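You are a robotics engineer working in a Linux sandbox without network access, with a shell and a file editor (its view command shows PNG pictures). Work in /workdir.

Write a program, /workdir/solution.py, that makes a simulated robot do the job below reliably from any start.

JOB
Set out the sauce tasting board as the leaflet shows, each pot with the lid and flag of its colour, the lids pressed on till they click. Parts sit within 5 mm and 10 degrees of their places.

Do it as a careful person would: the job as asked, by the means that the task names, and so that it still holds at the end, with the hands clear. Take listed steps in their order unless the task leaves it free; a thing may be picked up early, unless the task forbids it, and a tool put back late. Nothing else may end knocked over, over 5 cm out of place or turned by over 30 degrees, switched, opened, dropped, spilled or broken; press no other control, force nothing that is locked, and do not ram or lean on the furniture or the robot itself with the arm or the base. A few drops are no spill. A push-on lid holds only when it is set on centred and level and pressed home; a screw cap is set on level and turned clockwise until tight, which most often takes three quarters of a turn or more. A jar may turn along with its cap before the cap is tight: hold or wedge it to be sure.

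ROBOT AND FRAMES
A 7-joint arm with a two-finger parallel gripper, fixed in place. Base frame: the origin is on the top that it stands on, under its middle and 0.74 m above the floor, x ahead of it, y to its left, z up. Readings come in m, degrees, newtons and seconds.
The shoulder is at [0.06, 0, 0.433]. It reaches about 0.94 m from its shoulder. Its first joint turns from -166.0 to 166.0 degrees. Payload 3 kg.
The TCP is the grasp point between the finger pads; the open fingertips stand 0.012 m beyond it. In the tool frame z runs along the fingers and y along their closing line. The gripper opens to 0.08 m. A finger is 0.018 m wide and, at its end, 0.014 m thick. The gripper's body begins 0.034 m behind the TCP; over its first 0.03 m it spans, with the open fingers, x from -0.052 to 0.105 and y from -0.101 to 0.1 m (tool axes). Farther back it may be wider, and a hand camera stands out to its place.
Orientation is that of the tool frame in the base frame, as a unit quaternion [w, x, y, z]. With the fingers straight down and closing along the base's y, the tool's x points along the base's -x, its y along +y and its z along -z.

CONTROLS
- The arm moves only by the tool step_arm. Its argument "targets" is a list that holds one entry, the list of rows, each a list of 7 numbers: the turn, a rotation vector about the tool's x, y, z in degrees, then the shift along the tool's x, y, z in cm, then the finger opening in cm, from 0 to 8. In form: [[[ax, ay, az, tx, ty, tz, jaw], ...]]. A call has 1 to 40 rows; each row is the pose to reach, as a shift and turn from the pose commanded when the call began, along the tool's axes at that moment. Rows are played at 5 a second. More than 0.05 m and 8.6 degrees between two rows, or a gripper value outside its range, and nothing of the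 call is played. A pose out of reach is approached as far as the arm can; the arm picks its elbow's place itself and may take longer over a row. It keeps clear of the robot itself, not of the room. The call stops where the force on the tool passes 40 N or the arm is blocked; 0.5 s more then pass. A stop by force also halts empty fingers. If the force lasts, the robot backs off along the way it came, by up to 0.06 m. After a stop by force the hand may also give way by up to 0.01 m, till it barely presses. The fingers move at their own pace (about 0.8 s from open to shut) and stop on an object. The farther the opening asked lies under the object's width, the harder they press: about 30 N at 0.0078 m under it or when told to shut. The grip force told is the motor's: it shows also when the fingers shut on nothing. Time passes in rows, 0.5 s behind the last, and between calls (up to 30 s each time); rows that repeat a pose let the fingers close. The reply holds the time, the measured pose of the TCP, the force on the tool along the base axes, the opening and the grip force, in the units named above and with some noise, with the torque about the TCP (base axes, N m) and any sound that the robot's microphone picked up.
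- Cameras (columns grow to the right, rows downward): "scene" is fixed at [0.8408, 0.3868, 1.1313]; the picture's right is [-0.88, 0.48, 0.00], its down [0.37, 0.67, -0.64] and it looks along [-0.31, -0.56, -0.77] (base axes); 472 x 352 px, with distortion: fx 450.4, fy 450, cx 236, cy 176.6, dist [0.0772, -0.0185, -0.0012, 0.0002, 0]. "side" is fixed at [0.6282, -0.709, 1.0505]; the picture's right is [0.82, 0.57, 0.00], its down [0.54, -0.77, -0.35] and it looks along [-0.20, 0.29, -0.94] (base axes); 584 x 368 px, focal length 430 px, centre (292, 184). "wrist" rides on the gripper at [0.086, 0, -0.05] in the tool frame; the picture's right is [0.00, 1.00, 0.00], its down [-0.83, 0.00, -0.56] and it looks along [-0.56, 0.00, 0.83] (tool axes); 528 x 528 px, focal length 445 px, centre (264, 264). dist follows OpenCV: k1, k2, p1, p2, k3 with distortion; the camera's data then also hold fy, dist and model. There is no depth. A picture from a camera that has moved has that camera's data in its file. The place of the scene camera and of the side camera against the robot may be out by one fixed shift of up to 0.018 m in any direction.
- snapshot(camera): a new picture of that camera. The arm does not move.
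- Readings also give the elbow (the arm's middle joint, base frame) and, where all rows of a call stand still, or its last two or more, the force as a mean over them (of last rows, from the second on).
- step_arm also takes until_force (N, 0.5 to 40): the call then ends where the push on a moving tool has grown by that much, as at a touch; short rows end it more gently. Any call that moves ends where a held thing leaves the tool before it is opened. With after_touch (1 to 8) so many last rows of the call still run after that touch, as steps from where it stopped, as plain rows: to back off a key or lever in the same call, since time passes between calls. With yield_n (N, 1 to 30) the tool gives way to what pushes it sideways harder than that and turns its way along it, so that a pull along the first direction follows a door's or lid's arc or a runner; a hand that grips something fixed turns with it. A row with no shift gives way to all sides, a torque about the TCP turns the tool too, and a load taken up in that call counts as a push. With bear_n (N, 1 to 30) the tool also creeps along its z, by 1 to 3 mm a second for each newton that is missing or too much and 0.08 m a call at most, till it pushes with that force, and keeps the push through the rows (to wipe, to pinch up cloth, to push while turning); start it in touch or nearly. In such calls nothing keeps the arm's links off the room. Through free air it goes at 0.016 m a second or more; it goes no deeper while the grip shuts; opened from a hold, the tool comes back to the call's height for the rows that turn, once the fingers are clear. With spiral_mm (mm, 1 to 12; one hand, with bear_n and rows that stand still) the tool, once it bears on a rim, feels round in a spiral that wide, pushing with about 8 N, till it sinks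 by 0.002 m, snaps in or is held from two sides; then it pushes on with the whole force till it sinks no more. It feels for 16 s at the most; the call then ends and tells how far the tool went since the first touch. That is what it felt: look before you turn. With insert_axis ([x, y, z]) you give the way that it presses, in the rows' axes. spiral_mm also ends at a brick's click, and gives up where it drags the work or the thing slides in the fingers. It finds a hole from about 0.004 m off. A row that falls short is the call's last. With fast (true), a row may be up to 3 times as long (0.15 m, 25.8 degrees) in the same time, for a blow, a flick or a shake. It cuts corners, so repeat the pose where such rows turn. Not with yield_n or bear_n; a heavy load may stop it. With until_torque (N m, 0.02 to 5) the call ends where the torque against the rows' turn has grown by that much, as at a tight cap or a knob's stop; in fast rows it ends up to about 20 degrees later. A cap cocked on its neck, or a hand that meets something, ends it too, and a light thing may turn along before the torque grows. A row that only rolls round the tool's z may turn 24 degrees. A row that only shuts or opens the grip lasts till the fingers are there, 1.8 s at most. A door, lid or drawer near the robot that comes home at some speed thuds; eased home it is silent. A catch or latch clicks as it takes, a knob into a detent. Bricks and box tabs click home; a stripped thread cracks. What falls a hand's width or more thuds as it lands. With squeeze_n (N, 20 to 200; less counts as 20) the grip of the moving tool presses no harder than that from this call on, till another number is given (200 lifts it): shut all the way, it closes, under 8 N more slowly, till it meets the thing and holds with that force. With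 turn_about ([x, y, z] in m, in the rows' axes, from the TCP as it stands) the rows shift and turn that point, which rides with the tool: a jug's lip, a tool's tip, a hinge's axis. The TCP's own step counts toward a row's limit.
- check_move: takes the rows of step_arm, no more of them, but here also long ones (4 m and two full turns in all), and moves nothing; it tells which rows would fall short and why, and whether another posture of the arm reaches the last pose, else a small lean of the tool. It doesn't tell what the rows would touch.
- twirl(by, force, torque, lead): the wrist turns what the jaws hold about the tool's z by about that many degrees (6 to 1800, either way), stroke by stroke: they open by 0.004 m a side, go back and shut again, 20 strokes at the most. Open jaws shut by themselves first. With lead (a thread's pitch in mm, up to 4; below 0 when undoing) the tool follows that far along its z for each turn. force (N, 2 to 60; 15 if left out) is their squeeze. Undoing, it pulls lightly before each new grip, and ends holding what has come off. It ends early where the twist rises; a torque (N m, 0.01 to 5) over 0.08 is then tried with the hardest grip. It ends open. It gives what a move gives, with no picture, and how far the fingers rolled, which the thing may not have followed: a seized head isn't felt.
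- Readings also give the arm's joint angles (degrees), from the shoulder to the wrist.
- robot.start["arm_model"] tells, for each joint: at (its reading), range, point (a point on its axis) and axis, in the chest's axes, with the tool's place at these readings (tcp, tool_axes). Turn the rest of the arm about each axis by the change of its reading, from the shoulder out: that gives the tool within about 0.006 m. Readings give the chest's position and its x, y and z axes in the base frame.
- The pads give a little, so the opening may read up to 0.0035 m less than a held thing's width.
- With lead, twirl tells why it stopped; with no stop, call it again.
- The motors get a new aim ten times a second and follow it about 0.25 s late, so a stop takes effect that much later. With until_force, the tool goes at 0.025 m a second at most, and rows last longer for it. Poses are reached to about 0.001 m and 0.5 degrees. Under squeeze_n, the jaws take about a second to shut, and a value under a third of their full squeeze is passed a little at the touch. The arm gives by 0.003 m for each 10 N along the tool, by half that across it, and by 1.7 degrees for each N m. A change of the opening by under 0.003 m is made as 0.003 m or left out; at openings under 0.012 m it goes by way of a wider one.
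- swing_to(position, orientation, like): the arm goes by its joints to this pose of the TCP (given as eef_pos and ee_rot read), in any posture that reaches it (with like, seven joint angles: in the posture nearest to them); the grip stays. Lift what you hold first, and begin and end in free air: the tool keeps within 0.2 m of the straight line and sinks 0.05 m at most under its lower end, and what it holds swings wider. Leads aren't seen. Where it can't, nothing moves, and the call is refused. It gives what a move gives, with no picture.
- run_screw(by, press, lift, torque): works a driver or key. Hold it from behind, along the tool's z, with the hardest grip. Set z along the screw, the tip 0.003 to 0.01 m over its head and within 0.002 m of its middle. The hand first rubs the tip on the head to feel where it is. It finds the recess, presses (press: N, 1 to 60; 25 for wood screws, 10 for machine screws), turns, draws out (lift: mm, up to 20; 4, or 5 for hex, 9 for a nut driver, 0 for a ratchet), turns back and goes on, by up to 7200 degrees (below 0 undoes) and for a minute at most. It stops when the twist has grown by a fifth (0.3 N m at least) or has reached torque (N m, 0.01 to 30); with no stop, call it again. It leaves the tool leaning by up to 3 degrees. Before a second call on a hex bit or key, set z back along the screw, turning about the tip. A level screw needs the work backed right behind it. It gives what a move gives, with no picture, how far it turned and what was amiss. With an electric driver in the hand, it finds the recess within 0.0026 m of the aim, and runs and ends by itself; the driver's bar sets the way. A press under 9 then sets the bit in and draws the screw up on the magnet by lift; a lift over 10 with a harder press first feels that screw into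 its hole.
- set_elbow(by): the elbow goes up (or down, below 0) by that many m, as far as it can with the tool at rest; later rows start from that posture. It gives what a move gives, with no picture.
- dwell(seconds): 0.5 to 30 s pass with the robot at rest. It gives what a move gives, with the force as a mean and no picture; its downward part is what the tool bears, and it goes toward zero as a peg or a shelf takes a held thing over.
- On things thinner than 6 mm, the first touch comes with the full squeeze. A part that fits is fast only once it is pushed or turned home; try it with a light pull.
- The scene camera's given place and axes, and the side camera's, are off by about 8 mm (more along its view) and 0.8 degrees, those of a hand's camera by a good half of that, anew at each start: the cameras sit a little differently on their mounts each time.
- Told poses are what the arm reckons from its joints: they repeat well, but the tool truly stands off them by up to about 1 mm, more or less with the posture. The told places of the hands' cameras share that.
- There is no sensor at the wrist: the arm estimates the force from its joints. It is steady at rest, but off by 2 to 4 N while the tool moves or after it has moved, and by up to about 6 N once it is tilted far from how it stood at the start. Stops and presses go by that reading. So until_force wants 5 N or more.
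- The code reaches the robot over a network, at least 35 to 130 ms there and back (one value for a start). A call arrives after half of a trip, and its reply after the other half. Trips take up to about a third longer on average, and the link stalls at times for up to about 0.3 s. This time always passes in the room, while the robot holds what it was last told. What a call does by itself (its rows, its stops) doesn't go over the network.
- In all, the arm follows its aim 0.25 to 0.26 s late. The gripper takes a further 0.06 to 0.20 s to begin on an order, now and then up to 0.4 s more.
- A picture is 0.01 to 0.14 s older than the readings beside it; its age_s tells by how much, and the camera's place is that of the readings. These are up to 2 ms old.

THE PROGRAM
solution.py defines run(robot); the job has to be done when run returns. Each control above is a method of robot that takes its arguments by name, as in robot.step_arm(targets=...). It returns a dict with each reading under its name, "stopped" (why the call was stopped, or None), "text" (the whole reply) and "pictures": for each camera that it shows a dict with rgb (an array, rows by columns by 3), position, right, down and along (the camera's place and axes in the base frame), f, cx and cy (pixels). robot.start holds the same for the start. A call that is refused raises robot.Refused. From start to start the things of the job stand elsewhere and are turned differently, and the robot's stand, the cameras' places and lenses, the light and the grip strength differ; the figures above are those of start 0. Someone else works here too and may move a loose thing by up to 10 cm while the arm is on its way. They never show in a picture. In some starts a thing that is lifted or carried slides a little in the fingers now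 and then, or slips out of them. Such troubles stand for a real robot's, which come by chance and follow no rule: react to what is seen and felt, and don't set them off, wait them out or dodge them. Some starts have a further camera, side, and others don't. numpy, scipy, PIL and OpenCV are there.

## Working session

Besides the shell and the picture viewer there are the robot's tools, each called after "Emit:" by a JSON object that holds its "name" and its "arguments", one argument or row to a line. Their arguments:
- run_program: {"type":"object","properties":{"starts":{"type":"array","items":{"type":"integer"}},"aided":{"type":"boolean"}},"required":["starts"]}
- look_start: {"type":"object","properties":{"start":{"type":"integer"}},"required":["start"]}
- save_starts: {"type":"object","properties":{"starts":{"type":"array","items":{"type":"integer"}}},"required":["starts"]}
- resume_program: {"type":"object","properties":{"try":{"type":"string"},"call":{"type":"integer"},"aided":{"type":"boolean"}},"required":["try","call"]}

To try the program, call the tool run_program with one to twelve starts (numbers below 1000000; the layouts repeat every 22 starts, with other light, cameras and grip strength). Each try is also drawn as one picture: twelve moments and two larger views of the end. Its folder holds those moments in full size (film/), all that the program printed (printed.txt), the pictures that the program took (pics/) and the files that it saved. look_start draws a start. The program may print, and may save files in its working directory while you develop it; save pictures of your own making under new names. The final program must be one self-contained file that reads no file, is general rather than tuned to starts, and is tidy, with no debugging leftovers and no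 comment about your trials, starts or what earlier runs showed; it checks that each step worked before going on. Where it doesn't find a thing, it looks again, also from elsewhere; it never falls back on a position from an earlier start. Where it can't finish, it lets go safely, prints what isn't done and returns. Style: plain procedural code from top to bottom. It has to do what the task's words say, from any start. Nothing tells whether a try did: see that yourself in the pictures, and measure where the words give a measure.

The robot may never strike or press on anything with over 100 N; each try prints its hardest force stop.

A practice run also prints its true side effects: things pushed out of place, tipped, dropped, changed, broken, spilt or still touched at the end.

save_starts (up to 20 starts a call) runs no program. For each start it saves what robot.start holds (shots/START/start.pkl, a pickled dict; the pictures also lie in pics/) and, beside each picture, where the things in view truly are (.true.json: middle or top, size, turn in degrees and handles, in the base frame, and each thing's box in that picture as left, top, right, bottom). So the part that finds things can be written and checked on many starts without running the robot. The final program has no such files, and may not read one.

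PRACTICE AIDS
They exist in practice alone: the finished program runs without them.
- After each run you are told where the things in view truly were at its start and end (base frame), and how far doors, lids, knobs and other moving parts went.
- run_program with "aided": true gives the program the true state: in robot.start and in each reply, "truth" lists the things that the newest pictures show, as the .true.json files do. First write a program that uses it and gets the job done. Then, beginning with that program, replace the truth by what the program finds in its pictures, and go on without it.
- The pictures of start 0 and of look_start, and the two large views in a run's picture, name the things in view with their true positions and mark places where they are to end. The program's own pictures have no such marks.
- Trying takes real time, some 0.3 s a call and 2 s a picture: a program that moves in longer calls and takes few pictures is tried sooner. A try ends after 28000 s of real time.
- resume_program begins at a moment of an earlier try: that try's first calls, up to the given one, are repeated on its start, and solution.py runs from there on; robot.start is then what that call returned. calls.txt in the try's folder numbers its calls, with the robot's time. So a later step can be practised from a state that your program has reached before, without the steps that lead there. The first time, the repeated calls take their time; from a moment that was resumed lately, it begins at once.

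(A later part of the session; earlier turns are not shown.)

Emit:
{"name": "run_program", "arguments": {
  "starts": [220,228,212,114,119,120,123,106,50,52],
  "aided": true
}}

```text
start 220: the program ran to its end; ended at 839 s after 455 calls; force stops 0; side effects: none; picture: runs/028_start220/film.png
truly, at the start (base frame, m): maple sauce pot middle [0.464, -0.655, 0.031], turned 17.0 degrees; yellow flag middle [0.44, -0.326, 0.05], turned 90.0 degrees; ginger sauce pot middle [0.379, -0.736, 0.031], turned 34.0 degrees; orange flag middle [0.44, -0.462, 0.05], turned 90.0 degrees; chilli sauce pot middle [0.505, -0.358, 0.027], turned 142.0 degrees; red flag middle [0.44, -0.258, 0.05], turned 90.0 degrees; herb sauce pot middle [0.345, -0.597, 0.031], turned 90.0 degrees; green flag middle [0.44, -0.394, 0.05], turned 90.0 degrees; celery cup middle [0.18, -0.792, 0.021], turned -160.0 degrees; carrot cup middle [0.209, -0.673, 0.055], turned 3.0 degrees; board handle middle [0.238, -0.12, 0.046], turned 90.0 degrees; board handle middle [0.238, -0.04, 0.046], turned 90.0 degrees; yellow pot lid middle [0.447, -0.154, 0.016], turned -176.0 degrees; orange pot lid middle [0.495, -0.268, 0.014], turned 157.0 degrees; red pot lid middle [0.304, 0.023, 0.015], turned 1.0 degrees; green pot lid middle [0.47, 0.027, 0.013], turned -78.0 degrees
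truly, at the end (base frame, m): maple sauce pot middle [0.317, -0.468, 0.043], turned 19.0 degrees; yellow flag middle [0.271, -0.468, 0.062], turned -90.0 degrees; ginger sauce pot middle [0.317, -0.395, 0.043], turned 16.0 degrees; orange flag middle [0.269, -0.396, 0.062], turned 90.0 degrees; chilli sauce pot middle [0.317, -0.324, 0.043], turned -67.0 degrees; red flag middle [0.269, -0.325, 0.062], turned 90.0 degrees; herb sauce pot middle [0.316, -0.252, 0.043], turned 67.0 degrees; green flag middle [0.267, -0.252, 0.062], turned 90.0 degrees; celery cup middle [0.227, -0.431, 0.067], turned 175.0 degrees; carrot cup middle [0.226, -0.288, 0.067], turned 149.0 degrees; board handle middle [0.275, -0.204, 0.058], turned 90.0 degrees; board handle middle [0.274, -0.516, 0.058], turned -90.0 degrees; yellow pot lid middle [0.317, -0.468, 0.062], turned 109.0 degrees; orange pot lid middle [0.317, -0.395, 0.062], turned -52.0 degrees; red pot lid middle [0.317, -0.324, 0.062], turned -147.0 degrees; green pot lid middle [0.316, -0.252, 0.062], turned -109.0 degrees
The green lid slipped out of the fingers.
The orange cup slipped out of the fingers.
The green cup slipped out of the fingers.
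The green cup slipped out of the fingers.
The board is set out.

start 228: the program ran to its end; ended at 1071 s after 545 calls; force stops 0; side effects: none; picture: runs/028_start228/film.png
truly, at the start (base frame, m): maple sauce pot middle [0.74, 0.522, 0.031], turned -80.0 degrees; yellow flag middle [0.376, 0.49, 0.05], turned 180.0 degrees; ginger sauce pot middle [0.72, 0.231, 0.031], turned 86.0 degrees; orange flag middle [0.512, 0.49, 0.05], turned 180.0 degrees; chilli sauce pot middle [0.619, 0.501, 0.031], turned -92.0 degrees; red flag middle [0.308, 0.49, 0.05], turned 180.0 degrees; herb sauce pot middle [0.666, 0.435, 0.031], turned 1.0 degrees; green flag middle [0.444, 0.49, 0.05], turned 180.0 degrees; celery cup middle [0.752, 0.43, 0.055], turned -12.0 degrees; carrot cup middle [0.838, 0.337, 0.022], turned 104.0 degrees; board handle middle [0.17, 0.288, 0.046], turned 180.0 degrees; board handle middle [0.09, 0.288, 0.046], turned 180.0 degrees; yellow pot lid middle [0.173, 0.405, 0.016], turned 180.0 degrees; orange pot lid middle [0.198, 0.542, 0.015], turned 136.0 degrees; red pot lid middle [0.074, 0.399, 0.016], turned -46.0 degrees; green pot lid middle [0.054, 0.501, 0.016], turned -150.0 degrees
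truly, at the end (base frame, m): maple sauce pot middle [0.518, 0.367, 0.043], turned 111.0 degrees; yellow flag middle [0.518, 0.321, 0.062], turned -180.0 degrees; ginger sauce pot middle [0.446, 0.368, 0.043], turned 133.0 degrees; orange flag middle [0.446, 0.319, 0.062], turned 0.0 degrees; chilli sauce pot middle [0.374, 0.367, 0.043], turned -45.0 degrees; red flag middle [0.374, 0.319, 0.062], turned -180.0 degrees; herb sauce pot middle [0.303, 0.367, 0.043], turned -14.0 degrees; green flag middle [0.302, 0.319, 0.062], turned 0.0 degrees; celery cup middle [0.482, 0.276, 0.067], turned -2.0 degrees; carrot cup middle [0.339, 0.277, 0.067], turned 13.0 degrees; board handle middle [0.254, 0.326, 0.058], turned -180.0 degrees; board handle middle [0.566, 0.325, 0.058], turned 0.0 degrees; yellow pot lid middle [0.518, 0.367, 0.062], turned -61.0 degrees; orange pot lid middle [0.446, 0.368, 0.062], turned 98.0 degrees; red pot lid middle [0.374, 0.367, 0.062], turned 92.0 degrees; green pot lid middle [0.303, 0.367, 0.062], turned -159.0 degrees
The orange pot slipped out of the fingers.
The red pot slipped out of the fingers.
The yellow flag slipped out of the fingers.
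The board is set out.

start 212: the program ran to its end; ended at 667 s after 371 calls; force stops 0; side effects: none; picture: runs/028_start212/film.png
truly, at the start (base frame, m): maple sauce pot middle [0.505, -0.728, 0.031], turned -15.0 degrees; yellow flag middle [0.49, -0.326, 0.05], turned 90.0 degrees; ginger sauce pot middle [0.308, -0.599, 0.031], turned 72.0 degrees; orange flag middle [0.49, -0.462, 0.05], turned 90.0 degrees; chilli sauce pot middle [0.513, -0.559, 0.031], turned 117.0 degrees; red flag middle [0.49, -0.258, 0.05], turned 90.0 degrees; herb sauce pot middle [0.236, -0.588, 0.031], turned 177.0 degrees; green flag middle [0.49, -0.394, 0.05], turned 90.0 degrees; celery cup middle [0.332, -0.799, 0.021], turned 23.0 degrees; carrot cup middle [0.233, -0.687, 0.055], turned -85.0 degrees; board handle middle [0.288, -0.12, 0.046], turned 90.0 degrees; board handle middle [0.288, -0.04, 0.046], turned 90.0 degrees; yellow pot lid middle [0.405, -0.123, 0.016], turned 90.0 degrees; orange pot lid middle [0.495, -0.123, 0.016], turned 90.0 degrees; red pot lid middle [0.407, 0.016, 0.016], turned -144.0 degrees; green pot lid middle [0.532, 0.014, 0.012], turned 36.0 degrees
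truly, at the end (base frame, m): maple sauce pot middle [0.367, -0.469, 0.043], turned 121.0 degrees; yellow flag middle [0.319, -0.468, 0.062], turned -90.0 degrees; ginger sauce pot middle [0.366, -0.397, 0.043], turned 34.0 degrees; orange flag middle [0.319, -0.396, 0.062], turned 90.0 degrees; chilli sauce pot middle [0.367, -0.324, 0.043], turned 144.0 degrees; red flag middle [0.319, -0.324, 0.062], turned -90.0 degrees; herb sauce pot middle [0.367, -0.252, 0.043], turned -93.0 degrees; green flag middle [0.317, -0.253, 0.062], turned 90.0 degrees; celery cup middle [0.277, -0.432, 0.067], turned 2.0 degrees; carrot cup middle [0.277, -0.287, 0.067], turned -71.0 degrees; board handle middle [0.325, -0.204, 0.058], turned 90.0 degrees; board handle middle [0.324, -0.517, 0.058], turned -90.0 degrees; yellow pot lid middle [0.367, -0.469, 0.062], turned -141.0 degrees; orange pot lid middle [0.366, -0.397, 0.062], turned 24.0 degrees; red pot lid middle [0.367, -0.324, 0.062], turned 169.0 degrees; green pot lid middle [0.367, -0.252, 0.062], turned 82.0 degrees
The board is set out.

start 114: the program ran to its end; ended at 681 s after 365 calls; force stops 0; side effects: none; picture: runs/028_start114/film.png
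truly, at the start (base frame, m): maple sauce pot middle [0.513, -0.707, 0.031], turned 42.0 degrees; yellow flag middle [0.49, -0.326, 0.05], turned 90.0 degrees; ginger sauce pot middle [0.364, -0.737, 0.031], turned -113.0 degrees; orange flag middle [0.49, -0.462, 0.05], turned 90.0 degrees; chilli sauce pot middle [0.556, -0.466, 0.026], turned -70.0 degrees; red flag middle [0.49, -0.258, 0.05], turned 90.0 degrees; herb sauce pot middle [0.558, -0.298, 0.026], turned 22.0 degrees; green flag middle [0.49, -0.394, 0.05], turned 90.0 degrees; celery cup middle [0.376, -0.585, 0.055], turned 137.0 degrees; carrot cup middle [0.17, -0.722, 0.022], turned 84.0 degrees; board handle middle [0.288, -0.12, 0.046], turned 90.0 degrees; board handle middle [0.288, -0.04, 0.046], turned 90.0 degrees; yellow pot lid middle [0.405, -0.123, 0.016], turned 90.0 degrees; orange pot lid middle [0.543, -0.122, 0.015], turned 106.0 degrees; red pot lid middle [0.39, -0.034, 0.016], turned 21.0 degrees; green pot lid middle [0.55, 0.001, 0.012], turned -20.0 degrees
truly, at the end (base frame, m): maple sauce pot middle [0.367, -0.468, 0.043], turned 172.0 degrees; yellow flag middle [0.32, -0.468, 0.062], turned -90.0 degrees; ginger sauce pot middle [0.367, -0.397, 0.043], turned -122.0 degrees; orange flag middle [0.32, -0.396, 0.062], turned 90.0 degrees; chilli sauce pot middle [0.367, -0.324, 0.043], turned -136.0 degrees; red flag middle [0.32, -0.325, 0.062], turned -90.0 degrees; herb sauce pot middle [0.367, -0.252, 0.043], turned -169.0 degrees; green flag middle [0.317, -0.253, 0.062], turned 90.0 degrees; celery cup middle [0.277, -0.433, 0.067], turned 165.0 degrees; carrot cup middle [0.278, -0.288, 0.067], turned 62.0 degrees; board handle middle [0.325, -0.516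, 0.058], turned 90.0 degrees; board handle middle [0.326, -0.204, 0.058], turned 90.0 degrees; yellow pot lid middle [0.367, -0.468, 0.062], turned -150.0 degrees; orange pot lid middle [0.367, -0.397, 0.062], turned 58.0 degrees; red pot lid middle [0.367, -0.324, 0.062], turned -88.0 degrees; green pot lid middle [0.367, -0.252, 0.062], turned 54.0 degrees
The board is set out.

start 119: the program ran to its end; ended at 719 s after 374 calls; force stops 0; side effects: none; picture: runs/028_start119/film.png
truly, at the start (base frame, m): maple sauce pot middle [0.461, -0.707, 0.031], turned 114.0 degrees; yellow flag middle [0.44, -0.326, 0.05], turned 90.0 degrees; ginger sauce pot middle [0.364, -0.728, 0.031], turned 133.0 degrees; orange flag middle [0.44, -0.462, 0.05], turned 90.0 degrees; chilli sauce pot middle [0.469, -0.558, 0.031], turned -133.0 degrees; red flag middle [0.44, -0.258, 0.05], turned 90.0 degrees; herb sauce pot middle [0.503, -0.425, 0.027], turned -147.0 degrees; green flag middle [0.44, -0.394, 0.05], turned 90.0 degrees; celery cup middle [0.124, -0.707, 0.021], turned -106.0 degrees; carrot cup middle [0.268, -0.684, 0.055], turned -99.0 degrees; board handle middle [0.238, -0.12, 0.046], turned 90.0 degrees; board handle middle [0.238, -0.04, 0.046], turned 90.0 degrees; yellow pot lid middle [0.368, -0.108, 0.016], turned 147.0 degrees; orange pot lid middle [0.499, -0.144, 0.014], turned -89.0 degrees; red pot lid middle [0.3, 0.024, 0.015], turned -139.0 degrees; green pot lid middle [0.469, 0.032, 0.012], turned 29.0 degrees
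truly, at the end (base frame, m): maple sauce pot middle [0.317, -0.469, 0.043], turned 112.0 degrees; yellow flag middle [0.269, -0.468, 0.062], turned -90.0 degrees; ginger sauce pot middle [0.317, -0.396, 0.043], turned 148.0 degrees; orange flag middle [0.271, -0.396, 0.062], turned 90.0 degrees; chilli sauce pot middle [0.318, -0.324, 0.043], turned -117.0 degrees; red flag middle [0.271, -0.324, 0.062], turned 90.0 degrees; herb sauce pot middle [0.318, -0.252, 0.043], turned 12.0 degrees; green flag middle [0.269, -0.252, 0.062], turned 90.0 degrees; celery cup middle [0.226, -0.432, 0.067], turned -146.0 degrees; carrot cup middle [0.227, -0.288, 0.067], turned -97.0 degrees; board handle middle [0.275, -0.516, 0.058], turned 90.0 degrees; board handle middle [0.275, -0.204, 0.058], turned 90.0 degrees; yellow pot lid middle [0.317, -0.469, 0.062], turned -105.0 degrees; orange pot lid middle [0.317, -0.396, 0.062], turned -134.0 degrees; red pot lid middle [0.318, -0.324, 0.062], turned 74.0 degrees; green pot lid middle [0.318, -0.252, 0.062], turned 75.0 degrees
The board is set out.

start 120: the program ran to its end; ended at 797 s after 390 calls; force stops 0; side effects: none; picture: runs/028_start120/film.png
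truly, at the start (base frame, m): maple sauce pot middle [0.456, -0.666, 0.031], turned -29.0 degrees; yellow flag middle [0.44, -0.326, 0.05], turned 90.0 degrees; ginger sauce pot middle [0.176, -0.759, 0.026], turned -81.0 degrees; orange flag middle [0.44, -0.462, 0.05], turned 90.0 degrees; chilli sauce pot middle [0.424, -0.531, 0.031], turned 140.0 degrees; red flag middle [0.44, -0.258, 0.05], turned 90.0 degrees; herb sauce pot middle [0.305, -0.785, 0.023], turned -7.0 degrees; green flag middle [0.44, -0.394, 0.05], turned 90.0 degrees; celery cup middle [0.175, -0.623, 0.055], turned 176.0 degrees; carrot cup middle [0.173, -0.685, 0.055], turned 92.0 degrees; board handle middle [0.238, -0.12, 0.046], turned 90.0 degrees; board handle middle [0.238, -0.04, 0.046], turned 90.0 degrees; yellow pot lid middle [0.438, -0.075, 0.016], turned -69.0 degrees; orange pot lid middle [0.485, -0.192, 0.016], turned 102.0 degrees; red pot lid middle [0.319, 0.029, 0.013], turned -153.0 degrees; green pot lid middle [0.495, 0.022, 0.011], turned -108.0 degrees
truly, at the end (base frame, m): maple sauce pot middle [0.318, -0.468, 0.043], turned -32.0 degrees; yellow flag middle [0.269, -0.468, 0.062], turned 90.0 degrees; ginger sauce pot middle [0.317, -0.397, 0.043], turned 108.0 degrees; orange flag middle [0.27, -0.397, 0.062], turned -90.0 degrees; chilli sauce pot middle [0.317, -0.324, 0.043], turned 180.0 degrees; red flag middle [0.267, -0.324, 0.062], turned 90.0 degrees; herb sauce pot middle [0.317, -0.253, 0.043], turned -146.0 degrees; green flag middle [0.267, -0.252, 0.062], turned 90.0 degrees; celery cup middle [0.227, -0.433, 0.067], turned -85.0 degrees; carrot cup middle [0.228, -0.288, 0.067], turned 112.0 degrees; board handle middle [0.276, -0.204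, 0.058], turned 90.0 degrees; board handle middle [0.275, -0.516, 0.058], turned -90.0 degrees; yellow pot lid middle [0.318, -0.468, 0.062], turned -147.0 degrees; orange pot lid middle [0.317, -0.397, 0.062], turned 50.0 degrees; red pot lid middle [0.317, -0.324, 0.062], turned 64.0 degrees; green pot lid middle [0.317, -0.253, 0.062], turned -25.0 degrees
The board is set out.

start 123: the program ran to its end; ended at 845 s after 416 calls; force stops 0; side effects: none; picture: runs/028_start123/film.png
truly, at the start (base frame, m): maple sauce pot middle [0.522, -0.634, 0.022], turned -91.0 degrees; yellow flag middle [0.44, -0.326, 0.05], turned 90.0 degrees; ginger sauce pot middle [0.356, -0.739, 0.031], turned 31.0 degrees; orange flag middle [0.44, -0.462, 0.05], turned 90.0 degrees; chilli sauce pot middle [0.506, -0.517, 0.026], turned -124.0 degrees; red flag middle [0.44, -0.258, 0.05], turned 90.0 degrees; herb sauce pot middle [0.404, -0.598, 0.031], turned -28.0 degrees; green flag middle [0.44, -0.394, 0.05], turned 90.0 degrees; celery cup middle [0.304, -0.614, 0.055], turned -79.0 degrees; carrot cup middle [0.202, -0.717, 0.055], turned 52.0 degrees; board handle middle [0.238, -0.12, 0.046], turned 90.0 degrees; board handle middle [0.238, -0.04, 0.046], turned 90.0 degrees; yellow pot lid middle [0.332, -0.136, 0.016], turned 1.0 degrees; orange pot lid middle [0.497, -0.345, 0.014], turned 129.0 degrees; red pot lid middle [0.352, 0.007, 0.016], turned 35.0 degrees; green pot lid middle [0.475, -0.184, 0.016], turned 20.0 degrees
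truly, at the end (base frame, m): maple sauce pot middle [0.317, -0.469, 0.043], turned -23.0 degrees; yellow flag middle [0.268, -0.468, 0.062], turned -90.0 degrees; ginger sauce pot middle [0.317, -0.397, 0.043], turned 21.0 degrees; orange flag middle [0.268, -0.396, 0.062], turned 90.0 degrees; chilli sauce pot middle [0.317, -0.323, 0.043], turned -168.0 degrees; red flag middle [0.27, -0.324, 0.062], turned 89.0 degrees; herb sauce pot middle [0.316, -0.252, 0.043], turned -27.0 degrees; green flag middle [0.269, -0.253, 0.062], turned 90.0 degrees; celery cup middle [0.226, -0.432, 0.067], turned -21.0 degrees; carrot cup middle [0.226, -0.288, 0.067], turned 60.0 degrees; board handle middle [0.274, -0.517, 0.058], turned 90.0 degrees; board handle middle [0.276, -0.204, 0.058], turned 90.0 degrees; yellow pot lid middle [0.317, -0.469, 0.062], turned -55.0 degrees; orange pot lid middle [0.317, -0.397, 0.062], turned -67.0 degrees; red pot lid middle [0.317, -0.323, 0.062], turned -24.0 degrees; green pot lid middle [0.316, -0.252, 0.062], turned -27.0 degrees
The red flag slipped out of the fingers.
The green cup slipped out of the fingers.
The board is set out.

start 106: the program ran to its end; ended at 886 s after 439 calls; force stops 0; side effects: none; picture: runs/028_start106/film.png
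truly, at the start (base frame, m): maple sauce pot middle [0.41, -0.004, 0.031], turned -137.0 degrees; yellow flag middle [0.39, 0.324, 0.05], turned 90.0 degrees; ginger sauce pot middle [0.236, -0.063, 0.031], turned 74.0 degrees; orange flag middle [0.39, 0.188, 0.05], turned 90.0 degrees; chilli sauce pot middle [0.456, 0.158, 0.026], turned -63.0 degrees; red flag middle [0.39, 0.392, 0.05], turned 90.0 degrees; herb sauce pot middle [0.472, 0.258, 0.022], turned -88.0 degrees; green flag middle [0.39, 0.256, 0.05], turned 90.0 degrees; celery cup middle [0.215, 0.022, 0.055], turned -166.0 degrees; carrot cup middle [0.349, 0.174, 0.055], turned -6.0 degrees; board handle middle [0.188, 0.53, 0.046], turned 90.0 degrees; board handle middle [0.188, 0.61, 0.046], turned 90.0 degrees; yellow pot lid middle [0.32, 0.556, 0.016], turned 1.0 degrees; orange pot lid middle [0.447, 0.438, 0.014], turned 10.0 degrees; red pot lid middle [0.246, 0.682, 0.013], turned 156.0 degrees; green pot lid middle [0.366, 0.678, 0.014], turned 63.0 degrees
truly, at the end (base frame, m): maple sauce pot middle [0.267, 0.183, 0.043], turned -21.0 degrees; yellow flag middle [0.219, 0.185, 0.062], turned 90.0 degrees; ginger sauce pot middle [0.267, 0.254, 0.043], turned -174.0 degrees; orange flag middle [0.219, 0.254, 0.062], turned 90.0 degrees; chilli sauce pot middle [0.267, 0.325, 0.043], turned -149.0 degrees; red flag middle [0.219, 0.326, 0.062], turned 90.0 degrees; herb sauce pot middle [0.267, 0.399, 0.043], turned 168.0 degrees; green flag middle [0.219, 0.395, 0.062], turned 90.0 degrees; celery cup middle [0.178, 0.219, 0.067], turned -122.0 degrees; carrot cup middle [0.177, 0.362, 0.067], turned -46.0 degrees; board handle middle [0.226, 0.134, 0.058], turned -90.0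 degrees; board handle middle [0.225, 0.446, 0.058], turned 90.0 degrees; yellow pot lid middle [0.267, 0.183, 0.062], turned 79.0 degrees; orange pot lid middle [0.267, 0.254, 0.062], turned -100.0 degrees; red pot lid middle [0.267, 0.325, 0.062], turned -22.0 degrees; green pot lid middle [0.267, 0.399, 0.062], turned 48.0 degrees
The green pot slipped out of the fingers.
The orange cup slipped out of the fingers.
The board is set out.

start 50: the program ran to its end; ended at 1745 s after 793 calls; force stops 0; side effects: none; picture: runs/028_start50/film.png
truly, at the start (base frame, m): maple sauce pot middle [0.508, -0.691, 0.026], turned -39.0 degrees; yellow flag middle [0.44, -0.326, 0.05], turned 90.0 degrees; ginger sauce pot middle [0.152, -0.672, 0.026], turned -3.0 degrees; orange flag middle [0.44, -0.462, 0.05], turned 90.0 degrees; chilli sauce pot middle [0.504, -0.509, 0.027], turned 64.0 degrees; red flag middle [0.44, -0.258, 0.05], turned 90.0 degrees; herb sauce pot middle [0.405, -0.586, 0.031], turned -100.0 degrees; green flag middle [0.44, -0.394, 0.05], turned 90.0 degrees; celery cup middle [0.197, -0.582, 0.055], turned -175.0 degrees; carrot cup middle [0.284, -0.735, 0.055], turned -69.0 degrees; board handle middle [0.238, -0.12, 0.046], turned 90.0 degrees; board handle middle [0.238, -0.04, 0.046], turned 90.0 degrees; yellow pot lid middle [0.349, -0.131, 0.016], turned 176.0 degrees; orange pot lid middle [0.504, -0.357, 0.013], turned -54.0 degrees; red pot lid middle [0.359, -0.046, 0.016], turned 178.0 degrees; green pot lid middle [0.477, -0.029, 0.016], turned -128.0 degrees
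truly, at the end (base frame, m): maple sauce pot middle [0.317, -0.467, 0.043], turned 80.0 degrees; yellow flag middle [0.269, -0.468, 0.062], turned -90.0 degrees; ginger sauce pot middle [0.316, -0.397, 0.043], turned -36.0 degrees; orange flag middle [0.267, -0.396, 0.062], turned 90.0 degrees; chilli sauce pot middle [0.317, -0.325, 0.043], turned 18.0 degrees; red flag middle [0.267, -0.324, 0.062], turned 90.0 degrees; herb sauce pot middle [0.317, -0.252, 0.043], turned -155.0 degrees; green flag middle [0.271, -0.252, 0.062], turned 90.0 degrees; celery cup middle [0.226, -0.432, 0.067], turned -169.0 degrees; carrot cup middle [0.228, -0.288, 0.067], turned -154.0 degrees; board handle middle [0.276, -0.206, 0.058], turned 90.0 degrees; board handle middle [0.275, -0.516, 0.058], turned 90.0 degrees; yellow pot lid middle [0.317, -0.467, 0.062], turned 109.0 degrees; orange pot lid middle [0.316, -0.397, 0.062], turned 109.0 degrees; red pot lid middle [0.317, -0.325, 0.062], turned 105.0 degrees; green pot lid middle [0.317, -0.252, 0.062], turned -177.0 degrees
The black handle slipped out of the fingers.
The board is set out.

start 52: the program ran to its end; ended at 857 s after 433 calls; force stops 0; side effects: none; picture: runs/028_start52/film.png
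truly, at the start (base frame, m): maple sauce pot middle [0.74, 0.522, 0.031], turned -80.0 degrees; yellow flag middle [0.376, 0.49, 0.05], turned 180.0 degrees; ginger sauce pot middle [0.72, 0.231, 0.031], turned 86.0 degrees; orange flag middle [0.512, 0.49, 0.05], turned 180.0 degrees; chilli sauce pot middle [0.619, 0.501, 0.031], turned -92.0 degrees; red flag middle [0.308, 0.49, 0.05], turned 180.0 degrees; herb sauce pot middle [0.666, 0.435, 0.031], turned 1.0 degrees; green flag middle [0.444, 0.49, 0.05], turned 180.0 degrees; celery cup middle [0.752, 0.43, 0.055], turned -12.0 degrees; carrot cup middle [0.838, 0.337, 0.022], turned 104.0 degrees; board handle middle [0.17, 0.288, 0.046], turned 180.0 degrees; board handle middle [0.09, 0.288, 0.046], turned 180.0 degrees; yellow pot lid middle [0.173, 0.405, 0.016], turned 180.0 degrees; orange pot lid middle [0.198, 0.542, 0.015], turned 136.0 degrees; red pot lid middle [0.074, 0.399, 0.016], turned -46.0 degrees; green pot lid middle [0.054, 0.501, 0.016], turned -150.0 degrees
truly, at the end (base frame, m): maple sauce pot middle [0.518, 0.368, 0.043], turned 22.0 degrees; yellow flag middle [0.518, 0.317, 0.062], turned 0.0 degrees; ginger sauce pot middle [0.447, 0.367, 0.043], turned 108.0 degrees; orange flag middle [0.447, 0.317, 0.062], turned 0.0 degrees; chilli sauce pot middle [0.374, 0.367, 0.043], turned -22.0 degrees; red flag middle [0.374, 0.32, 0.062], turned 180.0 degrees; herb sauce pot middle [0.302, 0.367, 0.043], turned -5.0 degrees; green flag middle [0.302, 0.32, 0.062], turned 0.0 degrees; celery cup middle [0.482, 0.277, 0.067], turned -4.0 degrees; carrot cup middle [0.338, 0.277, 0.067], turned -23.0 degrees; board handle middle [0.254, 0.326, 0.058], turned -180.0 degrees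; board handle middle [0.566, 0.325, 0.058], turned 0.0 degrees; yellow pot lid middle [0.518, 0.368, 0.062], turned -54.0 degrees; orange pot lid middle [0.447, 0.367, 0.062], turned 101.0 degrees; red pot lid middle [0.374, 0.367, 0.062], turned 95.0 degrees; green pot lid middle [0.302, 0.367, 0.062], turned -153.0 degrees
The yellow pot slipped out of the fingers.
The board is set out.
```

```bash
cd /workdir && ls runs | tail -15 && grep -v " \. " runs/028_start50/log.txt | grep -E "PLAN|!" | cut -c1-160 | head -80
```

```text
027_start220
027_start228
027_start234
027_start242
027_start250
028_start106
028_start114
028_start119
028_start120
028_start123
028_start212
028_start220
028_start228
028_start50
028_start52
  44.3 #33 == PLAN green_pot final cost 0.2 lean 12,12 
 101.4 #50 == PLAN orange_pot final cost 0.2 lean 9,12 
 134.5 #67 == PLAN red_pot final cost 0.4 lean 24,0 
 168.6 #84 == PLAN yellow_pot final cost 1.8 lean 22,36 
 198.8 #101 == PLAN green_lid final cost 0.2 lean 12,12 
 234.5 #119 == PLAN orange_lid final cost 0.4 lean 15,0 
 278.3 #139 == PLAN red_lid final cost 0.8 lean 24,24 
 307.8 #156 == PLAN yellow_lid final cost 1.1 lean 24,24 
 342.6 #176 == PLAN yellow_flag final cost 0.1 lean 0,0 
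 381.0 #196 == PLAN orange_flag final cost 0.1 lean 0,0 
 406.8 #212 == PLAN red_flag final cost 0.3 lean 12,12 
 432.4 #228 == PLAN green_flag final cost 0.7 lean 12,12 
 457.5 #244 == PLAN green_cup final cost 0.0 lean 0,0 
 482.6 #260 == PLAN orange_cup final cost 0.6 lean 12,12 
 515.0 #279 == PLAN black_handle+ final cost 7.2 lean 24,24 
 549.4 #296 == PLAN black_handle- final cost 8.9 lean 33,34 
 583.5 #315  !insert black_handle- pecks 3 
 583.5 #315  !put_aside x
 593.4 #320   !lose black_handle-
 613.2 #332 == PLAN black_handle- final cost 1.7 lean 6,6 
 625.9 #339  !lose black_handle-
 645.0 #351 == PLAN black_handle- PARK cost 21.2 lean 30,30 
 691.9 #366 == PLAN black_handle- final cost 6.4 lean 46,36 
 819.7 #419  !insert black_handle- pecks 14 
 819.7 #419  !put_aside x
 825.0 #422   !lose black_handle-
 845.5 #434 == PLAN black_handle- PARK cost 16.7 lean 2,2 
 905.4 #449  !confirm black_handle- -0.19 LOST was at [442 -150 33] tilt 56 err [5.6 0.2 16.8] ttilt 87  
 917.9 #458 == PLAN black_handle- final cost 7.9 lean 52,36 
1054.8 #511  !insert black_handle- pecks 14 
1054.8 #511  !put_aside x
1067.6 #516   !lose black_handle-
1086.7 #528 == PLAN black_handle+ final cost 10.2 lean 47,27 
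1140.4 #541  !insert black_handle+ pecks 1 
1140.4 #541  !put_aside x
1156.2 #547   !lose black_handle+
1173.4 #558 == PLAN black_handle- PARK cost 26.1 lean 66,66 
1201.9 #562  !confirm black_handle- -0.07 LOST was at [424 -37 34] tilt 126 err [-0.8 5.3 17.8] ttilt 87  
1218.8 #572 == PLAN black_handle- final cost 13.3 lean 54,36 
1365.3 #625  !insert black_handle- pecks 14 
1365.3 #625  !put_aside x
1370.5 #628   !lose black_handle-
1391.3 #640 == PLAN black_handle+ PARK cost 28.0 lean 29,29 
1450.3 #655 == PLAN black_handle+ final cost 15.5 lean 47,36 
1534.8 #702 == PLAN black_handle- PARK cost 19.1 lean 12,12 FINE
1559.2 #707  !confirm black_handle- -0.06 LOST was at [274 -541 31] tilt 119 err [0.5 2.1 -2.0] ttilt 125  
1571.3 #716 == PLAN black_handle- PARK cost 19.4 lean 12,12 FINE
1619.7 #730  !confirm black_handle- -0.12 LOST was at [437 -150 29] tilt 105 err [6.3 -0.8 13.4] ttilt 87  
1638.7 #741 == PLAN black_handle- final cost 10.3 lean 52,36 
```

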